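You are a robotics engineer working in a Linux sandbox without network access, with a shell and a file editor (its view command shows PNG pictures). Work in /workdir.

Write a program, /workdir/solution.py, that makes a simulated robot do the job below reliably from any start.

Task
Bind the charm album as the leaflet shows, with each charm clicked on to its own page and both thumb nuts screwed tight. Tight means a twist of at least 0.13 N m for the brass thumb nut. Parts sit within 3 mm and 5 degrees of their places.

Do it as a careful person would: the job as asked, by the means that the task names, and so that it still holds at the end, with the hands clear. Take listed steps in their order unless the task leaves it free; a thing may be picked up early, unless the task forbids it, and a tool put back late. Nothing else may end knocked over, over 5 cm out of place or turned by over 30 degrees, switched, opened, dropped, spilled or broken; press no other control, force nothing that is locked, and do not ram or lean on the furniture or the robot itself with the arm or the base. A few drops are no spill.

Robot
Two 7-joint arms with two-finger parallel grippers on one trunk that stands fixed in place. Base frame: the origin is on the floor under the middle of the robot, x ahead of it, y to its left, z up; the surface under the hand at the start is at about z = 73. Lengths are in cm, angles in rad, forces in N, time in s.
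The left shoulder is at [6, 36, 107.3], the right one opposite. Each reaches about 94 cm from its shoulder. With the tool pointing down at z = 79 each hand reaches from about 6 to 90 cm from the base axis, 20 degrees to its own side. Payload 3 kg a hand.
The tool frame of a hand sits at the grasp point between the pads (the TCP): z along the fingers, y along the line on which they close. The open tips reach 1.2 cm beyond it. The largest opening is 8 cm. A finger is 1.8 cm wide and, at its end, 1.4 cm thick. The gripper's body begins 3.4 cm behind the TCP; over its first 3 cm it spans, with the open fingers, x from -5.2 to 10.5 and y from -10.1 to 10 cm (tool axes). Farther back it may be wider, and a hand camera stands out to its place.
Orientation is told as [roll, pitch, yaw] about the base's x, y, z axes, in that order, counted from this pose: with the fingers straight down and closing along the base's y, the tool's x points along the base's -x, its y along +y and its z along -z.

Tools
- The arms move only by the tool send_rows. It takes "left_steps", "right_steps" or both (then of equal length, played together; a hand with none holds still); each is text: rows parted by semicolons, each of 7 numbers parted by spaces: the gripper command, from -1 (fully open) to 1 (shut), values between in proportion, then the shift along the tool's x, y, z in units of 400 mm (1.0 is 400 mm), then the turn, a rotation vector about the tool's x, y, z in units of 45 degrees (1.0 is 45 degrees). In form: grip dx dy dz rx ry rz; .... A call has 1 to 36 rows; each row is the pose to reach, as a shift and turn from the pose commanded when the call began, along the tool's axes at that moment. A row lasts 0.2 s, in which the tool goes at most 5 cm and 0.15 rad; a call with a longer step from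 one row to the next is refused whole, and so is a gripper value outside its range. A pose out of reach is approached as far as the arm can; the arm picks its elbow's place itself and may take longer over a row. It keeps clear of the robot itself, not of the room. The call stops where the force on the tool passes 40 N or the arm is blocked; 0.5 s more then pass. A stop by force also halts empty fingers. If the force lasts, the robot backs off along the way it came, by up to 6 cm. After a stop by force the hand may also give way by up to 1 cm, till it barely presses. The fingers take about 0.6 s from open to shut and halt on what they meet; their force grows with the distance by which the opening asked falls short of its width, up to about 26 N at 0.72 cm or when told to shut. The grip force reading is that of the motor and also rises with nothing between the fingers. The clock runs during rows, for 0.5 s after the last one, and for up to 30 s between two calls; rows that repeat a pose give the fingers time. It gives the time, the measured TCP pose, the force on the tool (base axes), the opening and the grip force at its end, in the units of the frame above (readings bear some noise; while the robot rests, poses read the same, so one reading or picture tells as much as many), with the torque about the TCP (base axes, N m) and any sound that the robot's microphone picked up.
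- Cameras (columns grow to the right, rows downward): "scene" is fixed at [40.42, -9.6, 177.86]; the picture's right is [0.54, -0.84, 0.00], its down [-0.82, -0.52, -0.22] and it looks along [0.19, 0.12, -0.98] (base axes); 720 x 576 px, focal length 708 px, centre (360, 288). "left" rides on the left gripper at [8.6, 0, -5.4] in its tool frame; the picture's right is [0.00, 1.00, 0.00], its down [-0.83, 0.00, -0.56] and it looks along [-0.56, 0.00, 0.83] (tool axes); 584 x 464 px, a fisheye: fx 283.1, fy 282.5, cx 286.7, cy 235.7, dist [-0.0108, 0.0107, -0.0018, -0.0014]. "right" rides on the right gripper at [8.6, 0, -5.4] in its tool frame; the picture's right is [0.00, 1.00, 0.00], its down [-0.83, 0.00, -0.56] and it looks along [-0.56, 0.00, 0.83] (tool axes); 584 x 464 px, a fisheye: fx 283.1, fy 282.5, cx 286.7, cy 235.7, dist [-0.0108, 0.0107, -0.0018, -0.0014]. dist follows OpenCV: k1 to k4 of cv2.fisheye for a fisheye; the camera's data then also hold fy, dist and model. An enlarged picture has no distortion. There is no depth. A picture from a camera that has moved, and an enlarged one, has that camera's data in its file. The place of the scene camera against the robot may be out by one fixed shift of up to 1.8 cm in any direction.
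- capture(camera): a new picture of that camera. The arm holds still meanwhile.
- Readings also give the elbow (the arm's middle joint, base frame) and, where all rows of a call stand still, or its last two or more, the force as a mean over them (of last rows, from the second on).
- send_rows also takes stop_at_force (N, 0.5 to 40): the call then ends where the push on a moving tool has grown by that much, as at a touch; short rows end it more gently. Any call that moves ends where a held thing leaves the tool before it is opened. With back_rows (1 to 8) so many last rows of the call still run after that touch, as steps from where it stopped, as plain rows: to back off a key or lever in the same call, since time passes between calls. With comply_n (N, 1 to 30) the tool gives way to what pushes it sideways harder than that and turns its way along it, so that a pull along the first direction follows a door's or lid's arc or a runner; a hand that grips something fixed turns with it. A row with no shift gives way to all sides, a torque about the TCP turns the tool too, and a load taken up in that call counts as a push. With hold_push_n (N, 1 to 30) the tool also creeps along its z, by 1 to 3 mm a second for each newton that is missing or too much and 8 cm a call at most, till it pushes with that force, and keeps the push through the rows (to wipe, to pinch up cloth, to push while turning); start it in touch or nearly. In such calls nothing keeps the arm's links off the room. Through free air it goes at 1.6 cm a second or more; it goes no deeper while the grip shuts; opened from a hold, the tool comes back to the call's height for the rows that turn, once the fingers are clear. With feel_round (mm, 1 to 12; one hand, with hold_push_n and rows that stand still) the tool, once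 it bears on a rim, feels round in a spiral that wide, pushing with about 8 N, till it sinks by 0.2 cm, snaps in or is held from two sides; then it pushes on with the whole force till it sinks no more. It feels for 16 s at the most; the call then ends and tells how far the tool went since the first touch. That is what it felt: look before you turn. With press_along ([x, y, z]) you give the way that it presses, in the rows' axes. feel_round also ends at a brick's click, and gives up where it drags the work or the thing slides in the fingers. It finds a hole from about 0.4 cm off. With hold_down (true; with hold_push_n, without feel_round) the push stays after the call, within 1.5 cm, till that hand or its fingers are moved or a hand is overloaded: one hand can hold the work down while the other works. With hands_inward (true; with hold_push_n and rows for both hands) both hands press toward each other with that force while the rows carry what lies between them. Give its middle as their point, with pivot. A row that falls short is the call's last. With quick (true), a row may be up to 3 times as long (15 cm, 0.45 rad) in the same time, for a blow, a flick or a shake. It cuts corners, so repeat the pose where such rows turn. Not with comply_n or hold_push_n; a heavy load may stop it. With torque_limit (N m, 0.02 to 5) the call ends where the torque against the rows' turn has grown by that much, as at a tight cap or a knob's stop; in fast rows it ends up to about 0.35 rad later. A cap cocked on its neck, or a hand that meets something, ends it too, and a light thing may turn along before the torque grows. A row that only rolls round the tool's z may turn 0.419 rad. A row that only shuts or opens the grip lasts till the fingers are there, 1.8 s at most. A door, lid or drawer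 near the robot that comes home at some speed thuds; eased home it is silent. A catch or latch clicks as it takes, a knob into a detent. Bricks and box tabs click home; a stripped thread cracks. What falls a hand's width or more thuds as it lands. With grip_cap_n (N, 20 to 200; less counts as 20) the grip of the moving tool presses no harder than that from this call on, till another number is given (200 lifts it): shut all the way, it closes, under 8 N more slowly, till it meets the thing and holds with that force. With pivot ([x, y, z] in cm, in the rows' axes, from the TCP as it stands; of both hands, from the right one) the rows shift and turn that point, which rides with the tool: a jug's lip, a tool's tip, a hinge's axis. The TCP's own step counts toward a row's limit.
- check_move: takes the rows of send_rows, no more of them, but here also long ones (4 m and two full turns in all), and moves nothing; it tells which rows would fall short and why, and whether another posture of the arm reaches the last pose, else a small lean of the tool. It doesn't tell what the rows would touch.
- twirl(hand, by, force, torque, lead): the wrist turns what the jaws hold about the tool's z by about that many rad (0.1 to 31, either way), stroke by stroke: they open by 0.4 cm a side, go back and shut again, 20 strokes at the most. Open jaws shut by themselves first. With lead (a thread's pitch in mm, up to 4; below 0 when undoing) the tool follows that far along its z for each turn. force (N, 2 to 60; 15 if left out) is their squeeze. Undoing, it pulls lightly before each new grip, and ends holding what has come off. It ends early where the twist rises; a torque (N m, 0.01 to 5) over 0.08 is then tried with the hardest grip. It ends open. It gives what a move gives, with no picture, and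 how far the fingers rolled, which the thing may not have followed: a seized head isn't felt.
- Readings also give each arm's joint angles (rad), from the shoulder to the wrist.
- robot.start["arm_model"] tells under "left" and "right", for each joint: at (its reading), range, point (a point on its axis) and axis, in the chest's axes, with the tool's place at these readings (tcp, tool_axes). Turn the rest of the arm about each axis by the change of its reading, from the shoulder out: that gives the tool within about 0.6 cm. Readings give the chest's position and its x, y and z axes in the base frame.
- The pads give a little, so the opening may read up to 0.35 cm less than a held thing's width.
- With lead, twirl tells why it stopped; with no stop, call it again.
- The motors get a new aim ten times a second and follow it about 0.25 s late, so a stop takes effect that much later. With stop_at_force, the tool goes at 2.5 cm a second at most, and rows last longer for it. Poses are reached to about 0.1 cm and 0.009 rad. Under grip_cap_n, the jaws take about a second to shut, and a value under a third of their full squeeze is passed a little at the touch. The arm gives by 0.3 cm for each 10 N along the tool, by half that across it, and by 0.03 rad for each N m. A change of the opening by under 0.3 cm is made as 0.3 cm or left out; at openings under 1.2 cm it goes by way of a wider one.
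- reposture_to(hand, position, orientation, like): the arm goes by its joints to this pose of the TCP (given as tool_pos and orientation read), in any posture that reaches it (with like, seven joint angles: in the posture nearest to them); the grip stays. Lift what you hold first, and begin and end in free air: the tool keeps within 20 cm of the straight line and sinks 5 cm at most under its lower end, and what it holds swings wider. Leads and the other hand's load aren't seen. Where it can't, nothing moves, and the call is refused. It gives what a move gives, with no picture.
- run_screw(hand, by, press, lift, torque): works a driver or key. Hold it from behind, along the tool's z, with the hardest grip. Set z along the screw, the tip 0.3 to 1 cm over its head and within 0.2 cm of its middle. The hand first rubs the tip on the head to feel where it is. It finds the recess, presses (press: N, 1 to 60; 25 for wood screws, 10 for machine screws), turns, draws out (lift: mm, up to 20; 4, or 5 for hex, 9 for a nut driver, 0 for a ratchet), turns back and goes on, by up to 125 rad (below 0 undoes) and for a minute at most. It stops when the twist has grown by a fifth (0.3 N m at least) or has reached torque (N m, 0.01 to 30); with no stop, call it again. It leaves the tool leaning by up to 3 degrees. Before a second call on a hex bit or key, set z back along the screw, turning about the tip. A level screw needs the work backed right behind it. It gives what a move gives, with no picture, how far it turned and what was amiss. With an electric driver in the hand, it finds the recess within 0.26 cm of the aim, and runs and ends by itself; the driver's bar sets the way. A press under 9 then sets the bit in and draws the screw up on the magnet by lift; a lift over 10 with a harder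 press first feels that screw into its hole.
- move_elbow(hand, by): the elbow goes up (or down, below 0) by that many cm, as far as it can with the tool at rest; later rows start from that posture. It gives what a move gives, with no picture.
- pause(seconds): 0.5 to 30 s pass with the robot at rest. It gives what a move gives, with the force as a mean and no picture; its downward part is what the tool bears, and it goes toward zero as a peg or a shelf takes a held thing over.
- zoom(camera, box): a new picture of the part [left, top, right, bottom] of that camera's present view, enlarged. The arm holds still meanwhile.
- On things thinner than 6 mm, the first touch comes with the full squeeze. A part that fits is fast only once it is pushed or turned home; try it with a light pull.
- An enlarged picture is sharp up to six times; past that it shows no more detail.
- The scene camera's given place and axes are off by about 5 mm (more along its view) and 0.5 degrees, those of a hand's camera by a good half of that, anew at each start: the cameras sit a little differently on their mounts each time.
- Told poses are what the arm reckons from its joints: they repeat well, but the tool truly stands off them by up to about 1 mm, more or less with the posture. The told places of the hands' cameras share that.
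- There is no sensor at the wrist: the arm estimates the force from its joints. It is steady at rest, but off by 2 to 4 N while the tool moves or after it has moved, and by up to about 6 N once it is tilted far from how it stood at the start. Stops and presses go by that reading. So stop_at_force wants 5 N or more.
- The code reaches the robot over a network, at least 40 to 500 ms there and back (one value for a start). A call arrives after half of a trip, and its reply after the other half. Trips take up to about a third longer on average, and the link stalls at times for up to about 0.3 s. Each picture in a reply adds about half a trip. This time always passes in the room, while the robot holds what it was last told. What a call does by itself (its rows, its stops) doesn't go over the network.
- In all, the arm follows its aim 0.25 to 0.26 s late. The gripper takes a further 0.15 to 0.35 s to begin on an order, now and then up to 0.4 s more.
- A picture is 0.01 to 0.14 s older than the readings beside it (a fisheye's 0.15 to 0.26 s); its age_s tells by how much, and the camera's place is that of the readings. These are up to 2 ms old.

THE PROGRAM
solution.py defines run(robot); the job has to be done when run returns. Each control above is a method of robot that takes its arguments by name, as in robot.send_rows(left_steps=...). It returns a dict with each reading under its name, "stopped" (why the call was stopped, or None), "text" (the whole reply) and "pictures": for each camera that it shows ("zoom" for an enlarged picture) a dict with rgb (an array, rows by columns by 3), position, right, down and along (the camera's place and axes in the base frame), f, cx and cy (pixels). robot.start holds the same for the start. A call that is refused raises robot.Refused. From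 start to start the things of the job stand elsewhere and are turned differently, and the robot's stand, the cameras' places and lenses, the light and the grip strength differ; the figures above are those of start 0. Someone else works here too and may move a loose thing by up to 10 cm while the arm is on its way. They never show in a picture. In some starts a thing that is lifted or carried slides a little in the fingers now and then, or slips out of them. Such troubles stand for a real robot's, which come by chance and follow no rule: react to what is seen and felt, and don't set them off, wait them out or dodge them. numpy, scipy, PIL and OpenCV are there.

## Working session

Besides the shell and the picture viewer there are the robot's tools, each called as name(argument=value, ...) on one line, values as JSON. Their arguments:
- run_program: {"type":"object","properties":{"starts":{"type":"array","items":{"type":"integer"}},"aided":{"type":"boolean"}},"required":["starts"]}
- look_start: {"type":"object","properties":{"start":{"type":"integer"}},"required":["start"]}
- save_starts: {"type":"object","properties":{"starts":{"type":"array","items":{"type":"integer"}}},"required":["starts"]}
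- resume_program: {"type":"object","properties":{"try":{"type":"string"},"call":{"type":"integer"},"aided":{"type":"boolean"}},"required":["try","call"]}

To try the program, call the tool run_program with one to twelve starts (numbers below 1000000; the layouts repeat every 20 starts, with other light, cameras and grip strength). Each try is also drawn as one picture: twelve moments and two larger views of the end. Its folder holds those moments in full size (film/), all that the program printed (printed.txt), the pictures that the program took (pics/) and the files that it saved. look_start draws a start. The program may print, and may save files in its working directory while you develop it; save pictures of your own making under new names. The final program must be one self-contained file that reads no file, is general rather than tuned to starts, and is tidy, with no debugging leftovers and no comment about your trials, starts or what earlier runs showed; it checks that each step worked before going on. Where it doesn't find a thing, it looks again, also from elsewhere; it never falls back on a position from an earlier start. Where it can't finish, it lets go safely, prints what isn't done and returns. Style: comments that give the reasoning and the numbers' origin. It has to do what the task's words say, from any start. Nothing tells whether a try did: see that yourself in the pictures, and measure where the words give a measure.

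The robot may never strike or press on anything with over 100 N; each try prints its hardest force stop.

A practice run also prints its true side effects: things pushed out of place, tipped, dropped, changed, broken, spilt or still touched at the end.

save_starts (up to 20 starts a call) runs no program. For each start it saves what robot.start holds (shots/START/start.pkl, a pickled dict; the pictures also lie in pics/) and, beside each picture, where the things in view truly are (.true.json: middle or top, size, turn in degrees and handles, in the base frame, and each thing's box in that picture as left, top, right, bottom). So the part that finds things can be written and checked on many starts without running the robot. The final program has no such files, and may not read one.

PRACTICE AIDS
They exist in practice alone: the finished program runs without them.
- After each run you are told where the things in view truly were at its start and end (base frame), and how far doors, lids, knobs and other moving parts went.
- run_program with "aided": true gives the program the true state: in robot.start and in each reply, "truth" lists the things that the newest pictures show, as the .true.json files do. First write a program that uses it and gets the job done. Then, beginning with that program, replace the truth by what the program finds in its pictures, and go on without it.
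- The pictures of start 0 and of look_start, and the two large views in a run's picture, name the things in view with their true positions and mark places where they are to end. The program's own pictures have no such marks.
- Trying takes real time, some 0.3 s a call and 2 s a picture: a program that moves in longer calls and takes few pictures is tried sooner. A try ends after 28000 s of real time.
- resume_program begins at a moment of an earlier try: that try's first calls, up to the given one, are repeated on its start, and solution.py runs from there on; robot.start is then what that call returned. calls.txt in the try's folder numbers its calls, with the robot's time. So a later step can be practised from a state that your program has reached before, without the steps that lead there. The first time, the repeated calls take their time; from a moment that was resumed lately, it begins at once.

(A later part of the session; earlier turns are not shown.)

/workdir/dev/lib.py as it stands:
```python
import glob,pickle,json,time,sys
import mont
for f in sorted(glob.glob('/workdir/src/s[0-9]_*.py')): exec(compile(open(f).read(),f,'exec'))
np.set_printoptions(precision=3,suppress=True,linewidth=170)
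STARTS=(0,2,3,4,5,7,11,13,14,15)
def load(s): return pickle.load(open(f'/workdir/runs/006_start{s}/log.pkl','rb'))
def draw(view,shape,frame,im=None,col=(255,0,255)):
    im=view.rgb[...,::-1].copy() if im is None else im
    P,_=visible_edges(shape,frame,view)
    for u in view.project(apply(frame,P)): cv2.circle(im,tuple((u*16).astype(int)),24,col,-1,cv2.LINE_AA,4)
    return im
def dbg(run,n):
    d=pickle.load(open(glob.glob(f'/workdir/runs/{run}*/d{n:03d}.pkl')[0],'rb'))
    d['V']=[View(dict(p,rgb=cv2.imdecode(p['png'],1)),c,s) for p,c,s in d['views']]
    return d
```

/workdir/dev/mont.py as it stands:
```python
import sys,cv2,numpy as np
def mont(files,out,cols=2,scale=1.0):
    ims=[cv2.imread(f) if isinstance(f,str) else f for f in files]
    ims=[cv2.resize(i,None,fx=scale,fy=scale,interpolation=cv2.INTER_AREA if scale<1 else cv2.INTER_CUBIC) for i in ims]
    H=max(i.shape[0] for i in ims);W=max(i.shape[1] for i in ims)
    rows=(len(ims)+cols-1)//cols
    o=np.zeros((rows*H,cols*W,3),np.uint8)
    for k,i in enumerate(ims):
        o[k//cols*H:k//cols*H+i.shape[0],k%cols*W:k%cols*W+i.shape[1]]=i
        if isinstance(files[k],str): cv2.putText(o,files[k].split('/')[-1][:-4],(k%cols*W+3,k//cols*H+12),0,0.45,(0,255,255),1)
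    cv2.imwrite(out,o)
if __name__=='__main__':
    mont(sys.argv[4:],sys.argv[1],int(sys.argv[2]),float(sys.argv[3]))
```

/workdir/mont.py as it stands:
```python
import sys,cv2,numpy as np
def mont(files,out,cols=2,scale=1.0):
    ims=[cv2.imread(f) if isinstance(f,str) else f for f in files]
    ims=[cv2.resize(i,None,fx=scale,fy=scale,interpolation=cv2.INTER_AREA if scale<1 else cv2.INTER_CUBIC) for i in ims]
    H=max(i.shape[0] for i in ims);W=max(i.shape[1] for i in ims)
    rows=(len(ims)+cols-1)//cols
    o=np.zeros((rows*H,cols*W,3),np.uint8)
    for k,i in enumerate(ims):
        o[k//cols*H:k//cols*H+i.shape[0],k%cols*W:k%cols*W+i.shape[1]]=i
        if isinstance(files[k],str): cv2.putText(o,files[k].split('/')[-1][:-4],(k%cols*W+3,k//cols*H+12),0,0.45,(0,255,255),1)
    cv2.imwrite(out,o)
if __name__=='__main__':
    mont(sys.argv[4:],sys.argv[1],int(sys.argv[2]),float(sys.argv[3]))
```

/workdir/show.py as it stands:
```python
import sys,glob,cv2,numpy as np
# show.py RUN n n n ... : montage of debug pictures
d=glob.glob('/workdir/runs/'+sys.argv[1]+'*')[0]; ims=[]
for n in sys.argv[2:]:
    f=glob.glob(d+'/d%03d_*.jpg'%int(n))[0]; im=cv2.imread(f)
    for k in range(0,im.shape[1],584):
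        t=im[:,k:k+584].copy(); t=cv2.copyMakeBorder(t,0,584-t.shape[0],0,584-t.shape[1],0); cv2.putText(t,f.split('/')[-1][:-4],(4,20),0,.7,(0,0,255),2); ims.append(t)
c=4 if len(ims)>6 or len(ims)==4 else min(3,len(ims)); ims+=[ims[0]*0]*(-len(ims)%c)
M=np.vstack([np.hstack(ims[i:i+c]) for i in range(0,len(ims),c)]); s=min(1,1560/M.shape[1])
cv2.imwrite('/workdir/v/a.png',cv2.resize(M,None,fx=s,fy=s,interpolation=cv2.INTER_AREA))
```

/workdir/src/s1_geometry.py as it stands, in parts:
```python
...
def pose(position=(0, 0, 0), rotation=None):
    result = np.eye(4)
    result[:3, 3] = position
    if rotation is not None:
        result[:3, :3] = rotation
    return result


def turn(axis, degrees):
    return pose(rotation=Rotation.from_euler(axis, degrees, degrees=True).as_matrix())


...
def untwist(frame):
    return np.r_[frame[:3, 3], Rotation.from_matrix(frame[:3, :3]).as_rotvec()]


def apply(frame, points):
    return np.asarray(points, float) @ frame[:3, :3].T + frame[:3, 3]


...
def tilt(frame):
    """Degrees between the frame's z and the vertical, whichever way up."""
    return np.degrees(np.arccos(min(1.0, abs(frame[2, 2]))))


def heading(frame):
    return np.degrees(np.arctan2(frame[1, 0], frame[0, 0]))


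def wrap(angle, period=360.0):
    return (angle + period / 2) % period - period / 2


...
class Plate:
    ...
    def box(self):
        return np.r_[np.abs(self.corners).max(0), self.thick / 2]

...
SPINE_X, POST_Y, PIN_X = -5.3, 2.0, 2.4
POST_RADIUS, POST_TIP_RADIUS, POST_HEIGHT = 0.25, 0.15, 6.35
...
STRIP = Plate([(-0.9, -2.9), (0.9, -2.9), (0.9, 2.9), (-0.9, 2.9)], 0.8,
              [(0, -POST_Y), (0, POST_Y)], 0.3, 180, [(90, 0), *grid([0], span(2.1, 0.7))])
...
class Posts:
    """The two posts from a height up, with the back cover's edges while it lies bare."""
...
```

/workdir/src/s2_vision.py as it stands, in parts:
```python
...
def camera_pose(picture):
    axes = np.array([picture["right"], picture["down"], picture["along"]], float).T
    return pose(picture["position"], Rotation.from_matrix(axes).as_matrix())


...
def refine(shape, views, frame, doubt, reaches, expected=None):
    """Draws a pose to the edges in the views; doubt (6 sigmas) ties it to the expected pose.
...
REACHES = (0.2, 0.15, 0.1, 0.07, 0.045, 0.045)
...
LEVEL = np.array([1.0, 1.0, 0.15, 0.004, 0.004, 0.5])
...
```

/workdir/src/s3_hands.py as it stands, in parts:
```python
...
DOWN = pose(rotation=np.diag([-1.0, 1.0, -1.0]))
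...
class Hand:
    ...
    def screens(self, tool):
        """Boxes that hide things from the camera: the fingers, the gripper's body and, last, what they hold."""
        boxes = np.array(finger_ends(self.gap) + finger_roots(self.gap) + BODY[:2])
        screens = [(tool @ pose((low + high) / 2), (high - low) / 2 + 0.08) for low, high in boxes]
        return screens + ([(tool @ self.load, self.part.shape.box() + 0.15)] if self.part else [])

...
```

```bash
cd /workdir; cut -c1-260 runs/014_start8/printed.txt | head -42; echo; cut -c1-260 runs/014_start10/printed.txt | head -30; echo;  cut -c1-260 runs/014_start18/printed.txt | head -24; python3 show.py 014_start6 4 5 6 7
```

```text
VARIANT C
 calibrated left 1.0 0.99 [59.49 11.98 75.19] [-0.04 -0.21 -0.54 -0.01  0.    0.  ]
d001 sight teal sun charm 0.88 [49.28 17.05 74.5 ]
 grasp teal sun charm left 2.2 2.7 0.7 [-62.97   5.68] 0.0 [ 0.  -0.   0.9]
 down None [-0.04 -0.02 -0.05 -0.01 -0.01  0.01] [-1.3 -0.3  0.5]
 shut 2.5 [-1.  -0.7  0.4]
d002 held teal sun charm 0.91 [0.07 0.   0.91] [ 0.03 -0.01 -0.    0.72  0.17 -2.  ] 2.5
d003 seated yellow tag page 0.99 [59.46 11.97 75.19] [ 0.   -0.03  0.   -0.31 -0.23 -0.1 ]
OFF (0, 0) err [-0.01 -0.05 -0.02]
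push 6 [ 0.07 -0.04  0.05]
    35.8 [59.54, 9.47, 76.7] F [0.2, -1.0, 1.0] M [0.25, -0.07, -0.08] gap 2.5 stopped in row 5 (left hand): the force on the tool changed by as much as was asked; the commanded pose now lies on the row's line, as far along as the tool got {'stopped in row 5 (
push 12 [ 0.13 -0.06 -0.03]
    37.1 [59.6, 9.45, 76.62] F [-2.9, 0.9, 10.6] M [0.25, -0.05, -0.07] gap 2.5 None {}
push 20 [ 0.16 -0.12 -0.16]
    38.8 [59.63, 9.39, 76.49] F [-4.7, 2.0, 22.3] M [0.31, 0.23, -0.09] gap 2.46 None {'heard': 'snap'}
push 30 [ 0.35 -0.19 -0.07]
    40.2 [59.82, 9.32, 76.58] F [0.6, -1.2, 5.2] M [0.24, 0.03, -0.11] gap 2.44 stopped in row 4 (left hand): the force on the tool passed its limit at 41 N (the readings are from after the stop); the commanded pose is now the measured one {'heard': 'pop', 'st
d004 held teal sun charm 0.96 [0.06 0.01 0.81] [-0.01 -0.    0.1  -0.64  0.17 -8.68] 2.44
d005 held teal sun charm 0.96 [0.08 0.01 0.8 ] [ 0.02 -0.01  0.01 -0.07 -0.12 -0.03] 2.44
d006 seated teal sun charm 0.86 [59.71  9.4  75.87] [-0.3   0.03  0.12  0.4   0.11 -8.84]
d007 sight white hexagon charm 1.0 [46.95 23.16 74.51]
 grasp white hexagon charm left 2.2 2.34 0.7 [-52.91   9.5 ] 0.0 [ 0.  -0.   0.9]
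 down None [ 0.03 -0.01 -0.01 -0.01  0.    0.  ] [ 0.7 -0.6 -0.5]
 shut 2.15 [ 0.7 -0.8 -0.7]
d008 held white hexagon charm 0.92 [-0.07  0.01  0.94] [-0.04 -0.   -0.03  0.31  0.67  0.1 ] 2.15
d009 seated pink tag page 0.75 [68.94 11.95 75.24] [ 0.05 -0.06  0.09 -1.24  0.5  -0.05]
OFF (0.12, 0) err [ 0.02 -0.02  0.01]
push 6 [ 0.09 -0.05  0.01]
    69.4 [69.17, 9.54, 76.71] F [-1.8, -0.2, 5.2] M [-0.01, -0.12, -0.03] gap 2.15 None {'stops so far': '1, the hardest at 41 N'}
push 12 [ 0.17 -0.07 -0.04]
    70.8 [69.25, 9.52, 76.66] F [-3.1, 0.6, 12.3] M [0.0, -0.12, -0.01] gap 2.15 None {'stops so far': '1, the hardest at 41 N'}
push 20 [ 0.16 -0.06 -0.18]
    72.4 [69.24, 9.53, 76.52] F [-7.0, 2.1, 22.7] M [0.06, -0.02, -0.02] gap 2.15 None {'heard': 'snap', 'stops so far': '1, the hardest at 41 N'}
push 30 [ 0.37 -0.13 -0.2 ]
    73.9 [69.45, 9.46, 76.5] F [-1.1, 0.7, 4.1] M [0.02, -0.04, -0.17] gap 2.15 stopped in row 5 (left hand): the force on the tool passed its limit at 41 N (the readings are from after the stop); the commanded pose is now the measured one {'stops so far': '2,
d010 held white hexagon charm 0.98 [-0.09  0.01  0.88] [-0.02 -0.    0.06 -0.5   1.16 -0.1 ] 2.15
d011 held white hexagon charm 0.98 [-0.09  0.01  0.87] [ 0.   -0.    0.   -0.04  0.    0.05] 2.15
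d012 seated white hexagon charm 1.0 [69.57  9.36 75.68] [-0.18 -0.5  -0.07 -1.03  1.01  0.36]
d013 sight gold ring charm 1.0 [52.27 31.07 74.49]
 grasp gold ring charm left 4.13 2.4 0.7 [-33.5   17.48] 10.0 [0.   0.   1.05]
 down None [ 0.09 -0.02  0.   -0.   -0.    0.  ] [ 0.4 -0.9  1.2]
 shut 2.11 [-0.2 -0.6  1.6]

VARIANT A
 calibrated left 0.98 1.0 [64.51 22.02 75.19] [ 0.12 -0.21  0.4   0.    0.    0.01]
d001 sight spine strip 1.0 [51.4  27.29 74.51]
 grasp spine strip left 7.21 5.8 0.7 [-91.14 -35.29] 0.0 [0.  0.  0.9]
 down None [-0.01  0.04  0.05 -0.    0.01  0.  ] [0.2 0.  0.4]
 shut 5.73 [0.2 0.  0.4]
d002 held spine strip 1.0 [0.02 0.01 0.82] [-0.01  0.05  0.04  0.31 -0.07 -0.1 ] 5.73
d003 posts 0.88 [66.1   7.32 74.73] -90.05
OFF (0.15, 0) err [ 0.01 -0.02 -0.  ]
end [0.02 0.   0.03] F [0.4 1.  2. ] stopped in row 2 (left hand): the force on the tool changed by as much as was asked; the commanded pose now lies on the row's line, as far along as the tool got
FEEL 6 3 dt 17.3 moved [0.14 0.22 0.01]
    66.3 [66.4, 7.52, 82.34] F [-2.2, -0.7, 4.4] M [-0.12, 0.03, 0.19] gap 5.73 None {'the left tool went since the first touch': [0.1, 0.23, 0.03]}
['the left tool went since the first touch: [0.1, 0.23, 0.03]']
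  now [0.16 0.22 0.04]
FEEL 6 2 dt 8.5 moved [-0.26 -0.1  -0.96]
    74.8 [66.14, 7.42, 81.38] F [-0.5, 0.3, 2.9] M [-0.02, 0.1, 0.11] gap 5.73 stopped in row 3 (left hand): it sank and bears again, or is held from two sides; the commanded pose is now the measured one {'the left tool went since the first touch': [-0.27, -0.
['the left tool went since the first touch: [-0.27, -0.11, -0.98]', 'stopped in row 3 (left hand): it sank and bears again, or is held from two sides; the commanded pose is now the measured one']
  now [-0.1   0.12 -0.92]
d004 held spine strip 0.91 [0.06 0.   0.8 ] [-0.04 -0.01  0.02 -0.13  0.24 -0.21] 5.73
d005 held spine strip 1.0 [0.03 0.01 0.82] [ 0.03  0.01 -0.02  0.15 -0.18  0.22] 5.73
d006 posts 0.82 [66.16  7.34 74.74] -90.11
OFF (0, -0.15) err [-0.02 -0.01 -0.03]
end [ 0.01 -0.02  0.01] F [-0.9 -0.1  0.2] stopped in row 2 (left hand): the force on the tool changed by as much as was asked; the commanded pose now lies on the row's line, as far along as the tool got
FEEL 6 3 dt 17.3 moved [0.21 0.28 0.  ]
    107.5 [66.37, 7.42, 82.32] F [-3.0, -2.1, 5.2] M [0.11, -0.1, 0.09] gap 5.73 None {'the left tool went since the first touch': [0.16, 0.29, 0.03]}
['the left tool went since the first touch: [0.16, 0.29, 0.03]']
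  now [0.22 0.26 0.01]
FEEL 6 2 dt 8.2 moved [-0.31 -0.02 -4.7 ]
    115.7 [66.06, 7.4, 77.62] F [0.3, -0.1, 2.0] M [-0.05, 0.02, 0.15] gap 5.73 stopped in row 3 (left hand): it sank and bears again, or is held from two sides; the commanded pose is now the measured one {'the left tool went since the first touch': [-0.28, -0
['the left tool went since the first touch: [-0.28, -0.02, -4.71]', 'stopped in row 3 (left hand): it sank and bears again, or is held from two sides; the commanded pose is now the measured one']

VARIANT B
 calibrated right 1.0 1.0 [ 44.98 -18.01  75.17] [ 0.08 -0.09 -0.88  0.   -0.01  0.  ]
d001 sight black album cover 0.95 [ 54.43 -18.1   75.29]
 grasp black album cover right 1.1 5.8 0.7 [89.88 25.64] 0.0 [-1.    0.    0.55]
 down None [0.01 0.01 0.01 0.   0.   0.  ] [-0.2  3.3  1.6]
 shut 5.71 [-0.2  3.3  1.6]
d002 held black album cover 0.79 [-1.15 -0.    0.52] [-0.14 -0.01  0.03 -0.24 -0.19 -0.51] 5.71
d003 posts 0.95 [55.9   7.19 74.76] -90.1
OFF (0.15, 0) err [-0.02 -0.01 -0.03]
end [-0.06 -0.   -2.08] F [0.5 1.8 3. ] None
d004 held black album cover 0.78 [-1.15 -0.    0.5 ] [-0.   -0.    0.01 -0.03  0.56  0.05] 5.71
d005 held black album cover 0.82 [-1.15 -0.    0.5 ] [-0.    0.    0.    0.   -0.    0.01] 5.71
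d006 posts 0.78 [55.95  7.15 74.72] -90.42
OFF (0, -0.15) err [-0.03  0.05 -0.02]
end [-0.    0.15 -1.52] F [1.5 0.9 2.2] stopped in row 4 (right hand): the force on the tool changed by as much as was asked; the commanded pose now lies on the row's line, as far along as the tool got
FEEL 6 3 dt 5.2 moved [ 0.08  0.3  -1.71]
    55.1 [55.98, 1.01, 78.51] F [0.2, 2.0, 3.5] M [-0.11, 0.02, 0.2] gap 5.71 stopped in row 3 (right hand): it sank and bears again, or is held from two sides; the commanded pose is now the measured one {'the right tool went since the first touch': [0.02, 0.2
['the right tool went since the first touch: [0.02, 0.23, -1.39]', 'stopped in row 3 (right hand): it sank and bears again, or is held from two sides; the commanded pose is now the measured one']
  now [ 0.08  0.45 -3.23]
d007 held black album cover 0.98 [-1.05  0.    0.04] [ 0.09 -0.01  0.46  0.09 19.02  0.34] 5.71
d008 held black album cover 0.93 [-1.06  0.    0.04] [-0.   -0.    0.    0.16  0.03 -0.02] 5.71
d009 posts 0.96 [55.93  7.21 74.74] -90.25
OFF (-0.2, 0.15) err [-0.    0.05 -0.06]
end [-0.01  0.07  0.07] F [ 0.   1.5 -0.1] stopped in row 2 (right hand): the force on the tool changed by as much as was asked; the commanded pose now lies on the row's line, as far along as the tool got
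```

View /workdir/v/a.png

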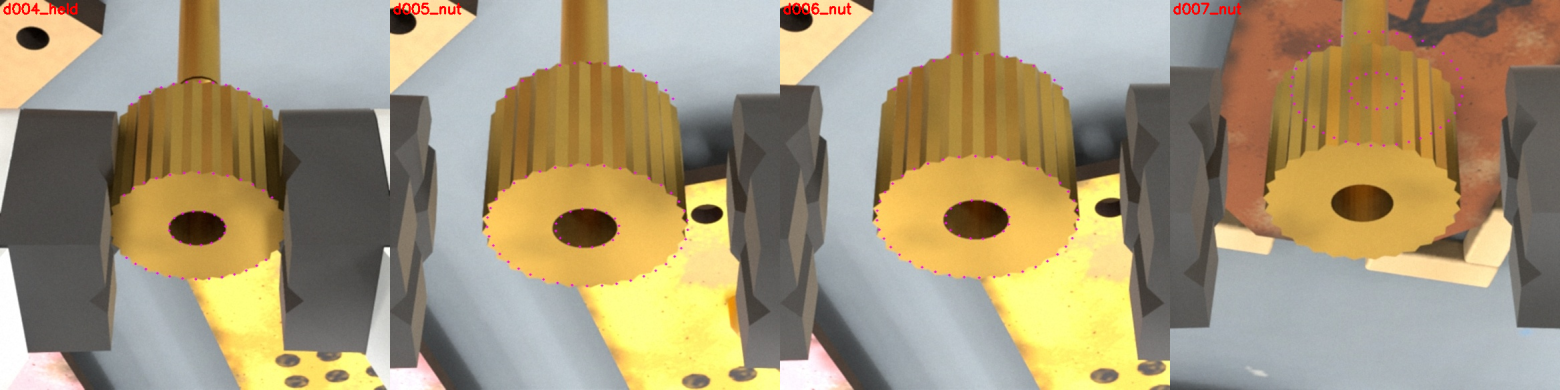

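```bash
cd /workdir && cut -c1-150 runs/013_start10/printed.txt | grep -v held | tail -30; python3 show.py 014_start10 4 13 3; cat exp/e3.py; cut -c1-150 runs/012*/printed.txt | head -40
```

```text
d002 sight spine strip 1.0 [56.23 33.74 74.52]
 grasp spine strip left 7.21 5.8 0.7 [-87.34 -39.77] 0.0 [0.  0.  0.9]
 down None [ 0.04 -0.08  0.04 -0.01  0.   -0.  ] [0.7 1.5 2. ]
 shut 5.75 [1.1 1.4 1.8]
d004 posts 0.84 [66.11  7.31 74.72] -90.02
OFF (0, 0) err [0.01 0.03 0.02] end [-0.04  0.   -1.97] F [-1.6  0.1  0.2] False
d006 posts 0.94 [66.15  7.32 74.74] -90.24
OFF (0.07, 0) err [-0.04  0.05 -0.03] end [-0.08  0.02 -0.09] F [-0.6 -0.1 -1.1] True
d008 posts 0.9 [66.15  7.32 74.68] -90.2
OFF (-0.07, 0) err [ 0.01 -0.   -0.02] end [-0.01 -0.02 -2.1 ] F [0.1 0.4 2.7] False
d010 posts 0.95 [66.15  7.3  74.73] -90.18
OFF (0, 0.07) err [ 0.   -0.02 -0.01] end [-0.01 -0.07 -0.91] F [-1.   1.9  1.3] True
d012 posts 0.95 [66.16  7.31 74.72] -90.34
OFF (0, -0.07) err [-0.02 -0.   -0.03] end [-0.06  0.03 -0.03] F [-1.1  1.   0.9] True
d014 posts 0.82 [66.15  7.28 74.73] -90.17
OFF (0.13, 0) err [ 0.01 -0.01  0.04] end [-0.01 -0.03  0.01] F [0.4 0.1 1.7] True
d016 posts 0.95 [66.15  7.29 74.71] -90.17
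OFF (-0.13, 0) err [-0.02 -0.02  0.02] end [ 0.07 -0.05 -0.91] F [-0.2 -0.8  1.4] True
d018 posts 0.74 [66.12  7.28 74.71] -89.93
OFF (0, 0.13) err [-0.02  0.01 -0.02] end [-0.03  0.03 -1.97] F [ 0.5 -0.1  1.6] False
d020 posts 0.94 [66.18  7.35 74.71] -90.09
OFF (0, -0.13) err [-0.02  0.01 -0.02] end [0.01 0.02 0.04] F [ 0.2 -0.2  1.1] True
d022 posts 0.92 [66.16  7.34 74.73] -90.14
OFF (0, 0) err [0.01 0.04 0.  ] end [-0.03  0.05 -2.05] F [ 0.4 -0.1  1.9] False
d024 posts 0.82 [66.18  7.31 74.69] -90.13
OFF (0.2, 0) err [-0.01 -0.01  0.  ] end [ 0.02 -0.06  0.05] F [-0.4  0.3  2. ] True
d026 posts 0.9 [66.17  7.31 74.71] -90.14
OFF (0, 0.2) err [0.05 0.03 0.  ] end [0.02 0.04 0.04] F [0.4 1.3 1. ] True
d028 posts 0.88 [66.15  7.31 74.73] -90.14
OFF (0, 0) err [0.07 0.06 0.01] end [ 0.07  0.02 -0.02] F [-0.3  0.1  2.2] True

def run(robot):
    L,R=Hand(robot,'left'),Hand(robot,'right')
    R.move(R.home)
    h=L; rng=np.random.default_rng(0)
    def send(offs):
        h.note(robot.send_rows(**h.rows([pose(o)@h.tool for o in offs])))
    def dith(r,n,z=0,per=4,rz=0):
        k=np.arange(1,n+1); a=2*np.pi*k/per; d=r*(1-k/n)
        return list(np.c_[d*np.cos(a),d*np.sin(a),z*k/n+rz*(1-k/n)*np.cos(a*.5+1)])
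    for P,yaw in (((66,7,90),-90),((72,-2,90),0)):
        h.move(tool_pose(P,yaw))
        for name,f in (('none',lambda:[np.zeros(3)]*3),('r.2 n8',lambda:dith(.2,8)+[np.zeros(3)]),('r.3 n16 z',lambda:dith(.3,16,rz=.3)+[np.zeros(3)])):
            E=[]
            for i in range(5):
                d=rng.normal(size=3); d/=norm(d); send([d*.5,d,d*.5,d*0]+f()); E.append(h.tool[:3,3])
            E=np.array(E); print(P,name,'mean',(E.mean(0)*100).round(0),'sd',(E.std(0)*100).round(1))
        for name,f in (('plain',lambda:[UP*-.2*k for k in range(1,8)]),('fast',lambda:[UP*-.7*k for k in range(1,3)]),('helix .08',lambda:[np.array([.08*np.cos(k*np.pi/2),.08*np.sin(k*np.pi/2),-.1*k]) for k in range(1,14)]),('decay',lambda:dith(.15,14,-1.4))):
            E=[]
            for i in range(3):
                d=rng.normal(size=3); d/=norm(d); send([d*.5,d*0]+dith(.2,8)); a=h.tool[:3,3]
                send(f()+[UP*-1.4]*2); E.append(h.tool[:3,3]-a+UP*1.4); send([UP*1.4])
            print(P,name,(np.array(E)*100).round(0).tolist())
(66, 7, 90) none mean [6604.  701. 9001.] sd [1.4 2.8 0.4]
(66, 7, 90) r.2 n8 mean [6597.  700. 9004.] sd [1.3 1.3 1.2]
(66, 7, 90) r.3 n16 z mean [6600.  701. 9003.] sd [1.7 1.5 3.5]
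(66, 7, 90) plain [[4.0, -1.0, -8.0], [-9.0, 2.0, -1.0], [0.0, -3.0, -2.0]]
(66, 7, 90) fast [[0.0, -2.0, -1.0], [2.0, -1.0, 1.0], [2.0, 0.0, 1.0]]
(66, 7, 90) helix .08 [[2.0, 7.0, 4.0], [5.0, -5.0, 2.0], [1.0, 8.0, -8.0]]
(66, 7, 90) decay [[0.0, 3.0, 6.0], [-5.0, 0.0, 3.0], [1.0, 5.0, 3.0]]
(72, -2, 90) none mean [7196. -205. 9003.] sd [1.2 2.6 0.7]
(72, -2, 90) r.2 n8 mean [7195. -205. 9000.] sd [3.1 2.  2.5]
(72, -2, 90) r.3 n16 z mean [7198. -208. 9000.] sd [2.2 3.1 1.7]
(72, -2, 90) plain [[0.0, -1.0, 5.0], [-2.0, -3.0, -1.0], [1.0, -1.0, 3.0]]
(72, -2, 90) fast [[1.0, 2.0, -3.0], [-1.0, 0.0, -1.0], [-1.0, 1.0, 1.0]]
(72, -2, 90) helix .08 [[0.0, 3.0, -3.0], [0.0, 1.0, 4.0], [3.0, 3.0, -2.0]]
(72, -2, 90) decay [[13.0, 1.0, 2.0], [1.0, -3.0, 2.0], [4.0, -6.0, -0.0]]
```

View /workdir/v/a.png

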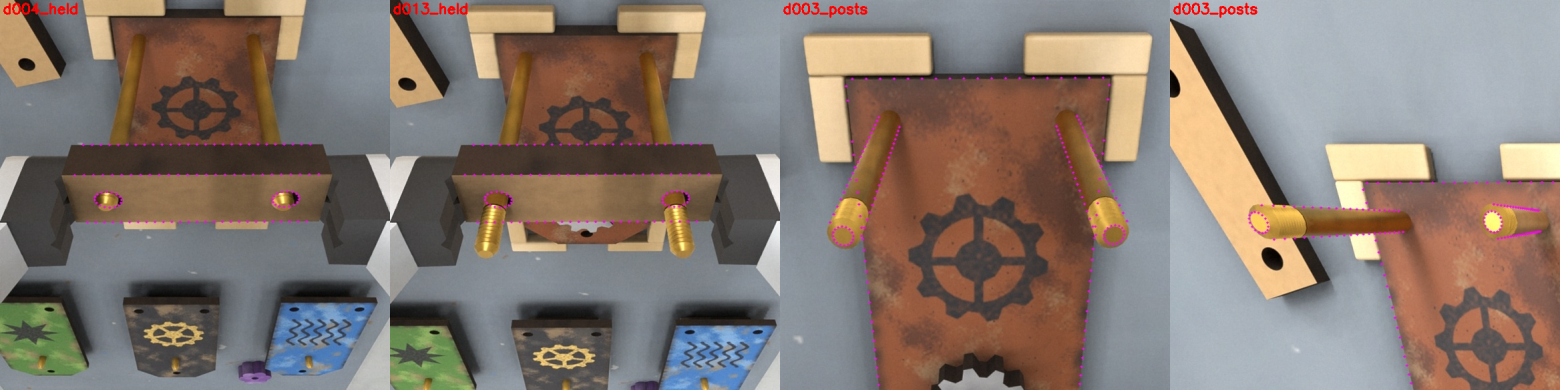

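```bash
cd /workdir/dev && cat > r1.py <<'E'
from lib import *
out='pass tips pass ledge tips tips ledge pass tips pass tips tips tips'.split()
ims=[]
for i,n in enumerate(range(5,30,2)):
    d=dbg('013',n); v=d['V'][0]; held=d['frame']; alb=dbg('013',n-1)['frame']
    v.screens.append((held,STRIP.box()+.1))
    res=[]
    for sh in (Posts(0),Posts(4.4)):
      for doubt in (LEVEL*(1,1,.01,1,1,1),LEVEL*(1,1,5,1,1,1)):
        f,s=refine(sh,[v],alb,doubt,REACHES)
        rel=apply(held,(0,0,0))-apply(f,(SPINE_X,0,POST_HEIGHT))
        res.append('%.2f (%5.2f %5.2f %5.2f)'%(s,*rel))
    rel=apply(held,(0,0,0))-apply(alb,(SPINE_X,0,POST_HEIGHT))
    print(out[i].ljust(6),'two-view (%5.2f %5.2f %5.2f)'%tuple(rel),*res,'dyaw %.2f'%wrap(heading(held)-heading(f),180))
    if i<3: ims.append(draw(v,Posts(0),f))
cv2.imwrite('../v/a.png',np.hstack(ims))
E
python3 r1.py
```

```text
pass   two-view ( 0.06  0.05  1.63) 0.85 ( 0.04  0.00  1.63) 0.85 ( 0.04  0.01  1.65) 0.95 ( 0.04  0.01  1.64) 0.93 ( 0.04  0.03  1.66) dyaw 0.65
tips   two-view ( 0.21 -0.04  1.69) 0.83 ( 0.20 -0.05  1.70) 0.85 ( 0.20 -0.02  1.73) 0.98 ( 0.21 -0.04  1.70) 0.98 ( 0.21 -0.00  1.75) dyaw -0.41
pass   two-view ( 0.02  0.02  1.67) 0.87 ( 0.03  0.07  1.67) 0.87 ( 0.03  0.06  1.65) 0.94 ( 0.03  0.08  1.68) 0.95 ( 0.03  0.09  1.68) dyaw -0.04
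ledge  two-view ( 0.09  0.13  1.59) 0.84 ( 0.11  0.07  1.59) 0.84 ( 0.11  0.09  1.61) 0.96 ( 0.11  0.08  1.60) 0.94 ( 0.11  0.12  1.64) dyaw 0.02
tips   two-view ( 0.13 -0.11  1.59) 0.86 ( 0.16 -0.13  1.59) 0.87 ( 0.16 -0.10  1.63) 0.92 ( 0.16 -0.12  1.60) 0.96 ( 0.16 -0.08  1.65) dyaw -0.44
tips   two-view ( 0.21  0.05  1.62) 0.83 ( 0.23 -0.01  1.63) 0.83 ( 0.23  0.01  1.65) 0.94 ( 0.23  0.00  1.63) 0.94 ( 0.23  0.04  1.67) dyaw -0.04
ledge  two-view (-0.12  0.06  1.64) 0.83 (-0.07  0.05  1.64) 0.83 (-0.07  0.06  1.64) 0.94 (-0.07  0.06  1.64) 0.95 (-0.07  0.08  1.66) dyaw -0.25
pass   two-view ( 0.11  0.08  1.65) 0.85 ( 0.10  0.01  1.66) 0.86 ( 0.10  0.02  1.67) 0.94 ( 0.10  0.03  1.66) 0.93 ( 0.10  0.05  1.69) dyaw 0.13
tips   two-view ( 0.10 -0.12  1.61) 0.88 ( 0.11 -0.13  1.61) 0.88 ( 0.11 -0.12  1.62) 1.00 ( 0.12 -0.12  1.61) 0.99 ( 0.12 -0.10  1.64) dyaw -0.32
pass   two-view ( 0.11  0.01  1.69) 0.85 ( 0.12 -0.00  1.69) 0.85 ( 0.12  0.00  1.70) 0.92 ( 0.12  0.01  1.70) 0.94 ( 0.12  0.03  1.73) dyaw -0.04
tips   two-view ( 0.24 -0.02  1.58) 0.86 ( 0.28 -0.04  1.58) 0.86 ( 0.28 -0.04  1.58) 0.99 ( 0.28 -0.03  1.59) 0.98 ( 0.28 -0.02  1.60) dyaw 0.04
tips   two-view ( 0.07  0.17  1.63) 0.84 ( 0.08  0.15  1.63) 0.86 ( 0.08  0.16  1.64) 0.94 ( 0.08  0.16  1.63) 0.94 ( 0.08  0.19  1.67) dyaw 0.02
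tips   two-view ( 0.08 -0.05  1.65) 0.86 ( 0.06 -0.06  1.65) 0.86 ( 0.06 -0.05  1.66) 0.92 ( 0.06 -0.05  1.65) 0.92 ( 0.06 -0.03  1.68) dyaw -0.07
```

View /workdir/v/a.png

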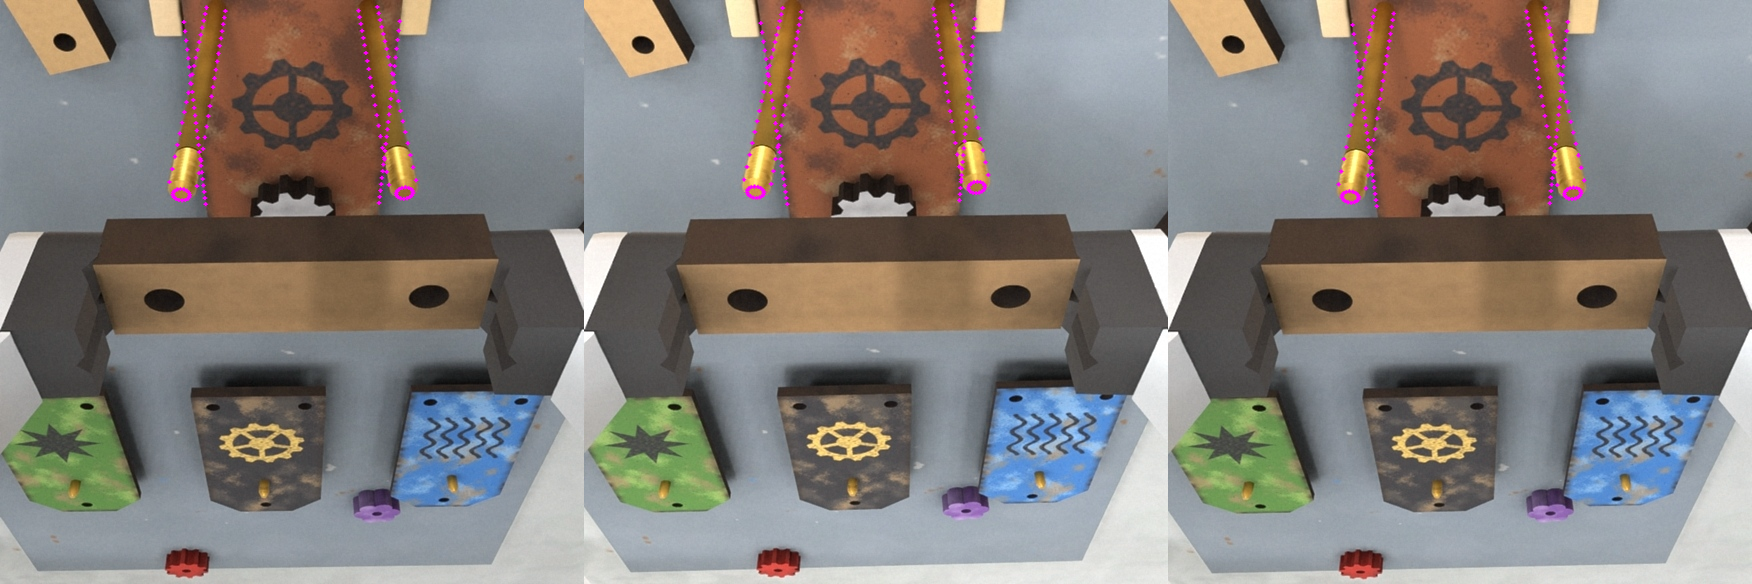

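```bash
cd /workdir/dev && cat > r2.py <<'E'
from lib import *
alb=dbg('014_start10',12)['frame']; d=dbg('014_start10',11); load=inv(d['tool'])@d['frame']
d=dbg('014_start10',13)
print('load',load[:3,3]); print('posts',apply(alb,(SPINE_X,0,POST_HEIGHT)),'held',d['frame'][:3,3],'tool',d['tool'][:3,3])
print('reading 77.64: 65.98 7.39; pic',dbg('014_start10',10)['tool'][:3,3])
print('reading 66.06, 7.4, 77.62; pic',dbg('014_start10',7)['tool'][:3,3])
print('reading 66.14, 7.42, 81.38; pic',dbg('014_start10',4)['tool'][:3,3])
for n in (4,7,10,13):
    d=dbg('014_start10',n); v=d['V'][0]; held=d['frame']; v.screens.append((held,STRIP.box()+.02))
    f,s=refine(Posts(0),[v],alb,LEVEL*(1,1,.01,1,1,1),REACHES); print(n,s,held[:3,3]-apply(f,(SPINE_X,0,POST_HEIGHT)),apply(f,(SPINE_X,0,0)),tilt(held),untwist(inv(turn('z',-90))@pose(rotation=held[:3,:3]))[3:]*57.3)
E
python3 r2.py; cd ..; grep -n "posts" runs/014_start18/printed.txt | cut -c1-100
```

```text
load [0.027 0.007 0.824]
posts [66.068  7.343 81.092] held [66.122  7.359 79.466] tool [66.119  7.297 80.274]
reading 77.64: 65.98 7.39; pic [66.047  7.341 77.596]
reading 66.06, 7.4, 77.62; pic [66.112  7.352 77.601]
reading 66.14, 7.42, 81.38; pic [66.162  7.369 81.323]
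4 0.8367346938775511 [ 0.05   0.063 -0.555] [66.131  7.36  74.728] 0.24466396925896133 [-0.046  0.24  -0.052]
7 0.84 [ 0.027  0.026 -4.322] [66.111  7.38  74.751] 0.6088326750643769 [0.334 0.509 0.009]
10 0.7733333333333333 [-0.001 -0.001 -4.335] [66.081  7.394 74.756] 0.46256670395711513 [ 0.459  0.054 -0.076]
13 0.8524590163934426 [ 0.049 -0.002 -1.628] [66.094  7.366 74.744] 0.50203578414577 [ 0.069  0.497 -0.007]
8:d003 posts 0.95 [55.9   7.19 74.76] -90.1
13:d006 posts 0.78 [55.95  7.15 74.72] -90.42
22:d009 posts 0.96 [55.93  7.21 74.74] -90.25
31:d012 posts 0.96 [55.97  7.22 74.75] -90.02
```

```bash
cd /workdir/dev && cat > r3.py <<'E'
from lib import *
for s in (0,2):
    L=load(s); st=L[0]['start']
    for h in ('left','right'):
        t=pose(st[h+'_tool_pos'],Rotation.from_euler('xyz',st[h+'_orientation']).as_matrix())@DOWN
        m0=inv(t)@camera_pose(st['pictures'][h]); print(s,h,'start',m0[:3,3],st['pictures'][h]['position'],st[h+'_tool_pos'],st['pictures'][h]['right'])
        for l in [l for l in L[1:] if l['h']==h][:8]:
            m=inv(pose(l['p'],l['R']))@camera_pose(l['pic']); print('   ',l['tag'],m[:3,3]-m0[:3,3],untwist(inv(m0)@m)[3:]*57.3,l['pic'].get('age_s'))
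print(l['pic']['position'],l['pic']['right'],l['p'])
E
python3 r3.py
```

```text
0 left start [ 8.65   0.007 -5.42 ] [ 57.03  22.18 107.49] [65.68, 22.19, 102.07] [-0.003  1.    -0.   ]
    wide [-0.03  0.02  0.03] [-0.016 -0.014  0.004] 0.228
    tile [ 0.02 -0.02  0.01] [-0.013 -0.008 -0.013] 0.219
    tile [ 0.005 -0.045  0.011] [ 0.041  0.002 -0.021] 0.231
    cal [ 0.02  -0.025  0.01 ] [-0.016 -0.02  -0.043] 0.228
    pad [ 0.02  -0.015  0.   ] [-0.013 -0.017 -0.043] 0.231
    pad [ 0.02  -0.015  0.   ] [-0.016 -0.017 -0.043] 0.241
    cal [0.001 0.002 0.027] [ 0.022 -0.007 -0.026] 0.239
    cal [ 0.019 -0.045  0.023] [ 0.036  0.018 -0.097] 0.231
0 right start [ 8.66  0.04 -5.35] [ 50.58 -35.63 110.84] [59.24, -35.67, 105.49] [-0.002  1.    -0.001]
    wide [-0.01 -0.02  0.04] [ 0.016 -0.037  0.01 ] 0.223
    tile [-0.02  -0.013  0.02 ] [-0.013 -0.069  0.1  ] 0.227
    tile [ 0.02 -0.01  0.03] [ 0.029 -0.021  0.007] 0.242
    cal [ 0.011 -0.003  0.027] [-0.097 -0.082  0.092] 0.23
    pad [ 0.011 -0.003  0.017] [-0.103 -0.087  0.088] 0.246
    pad [ 0.011 -0.003  0.027] [-0.102 -0.087  0.088] 0.219
    cal [-0.03   0.002  0.01 ] [-0.008 -0.099  0.058] 0.221
    cal [0.    0.022 0.   ] [ 0.    -0.074  0.045] 0.232
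2 left start [ 8.621  0.    -5.443] [ 53.4   16.91 108.44] [62.01, 16.91, 102.98] [-0.001  1.     0.002]
    wide [-0.01  0.02  0.03] [-0.016 -0.039 -0.027] 0.211
    tile [0.017 0.047 0.038] [ 0.08  -0.042  0.071] 0.201
    tile [0.03 0.05 0.04] [ 0.09  -0.011  0.097] 0.198
    cal [0.03  0.041 0.05 ] [ 0.062 -0.04   0.062] 0.219
    pad [0.03  0.041 0.05 ] [ 0.057 -0.043  0.055] 0.199
    pad [0.03  0.031 0.05 ] [ 0.054 -0.043  0.058] 0.223
    cal [-0.022  0.01   0.046] [ 0.089 -0.021  0.082] 0.22
    cal [-0.001  0.024  0.033] [ 0.008 -0.046 -0.042] 0.194
2 right start [ 8.6   0.06 -5.33] [ 38.33 -27.53 108.04] [46.93, -27.59, 102.71] [-0.001  1.     0.003]
    wide [-0.01  0.   -0.01] [ 0.016 -0.005 -0.007] 0.222
    tile [-0.01 -0.03  0.  ] [0.005 0.004 0.001] 0.234
    tile [-0.01 -0.04 -0.03] [-0.003  0.012 -0.002] 0.232
    cal [-0.02 -0.06  0.02] [ 0.008 -0.006  0.005] 0.23
    pad [-0.02 -0.07  0.01] [ 0.002 -0.006  0.005] 0.233
    pad [-0.02 -0.07  0.01] [-0.    -0.008  0.01 ] 0.213
    cal [-0.01 -0.02  0.  ] [-0.021 -0.     0.016] 0.21
    cal [-0.01 -0.02  0.02] [-0.     0.002  0.021] 0.208
[ 56.88 -42.98  91.65] [-0.     1.     0.003] [ 65.47 -43.02  86.34]
```

```bash
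cd /workdir
cd dev && python3 - <<'E'
from lib import *
ims=[]
for s in (2,5,13,14):
    L=load(s); row=[l['pic']['rgb'] for l in L[1:] if l['tag']=='tile']
    ims.append(np.hstack([row[1],row[0],row[2],row[3]]))
M=np.vstack(ims)[...,::-1]; cv2.imwrite('../v/a.png',cv2.resize(M,None,fx=.7,fy=.7,interpolation=cv2.INTER_AREA))
E
```

```text
(no output)
```

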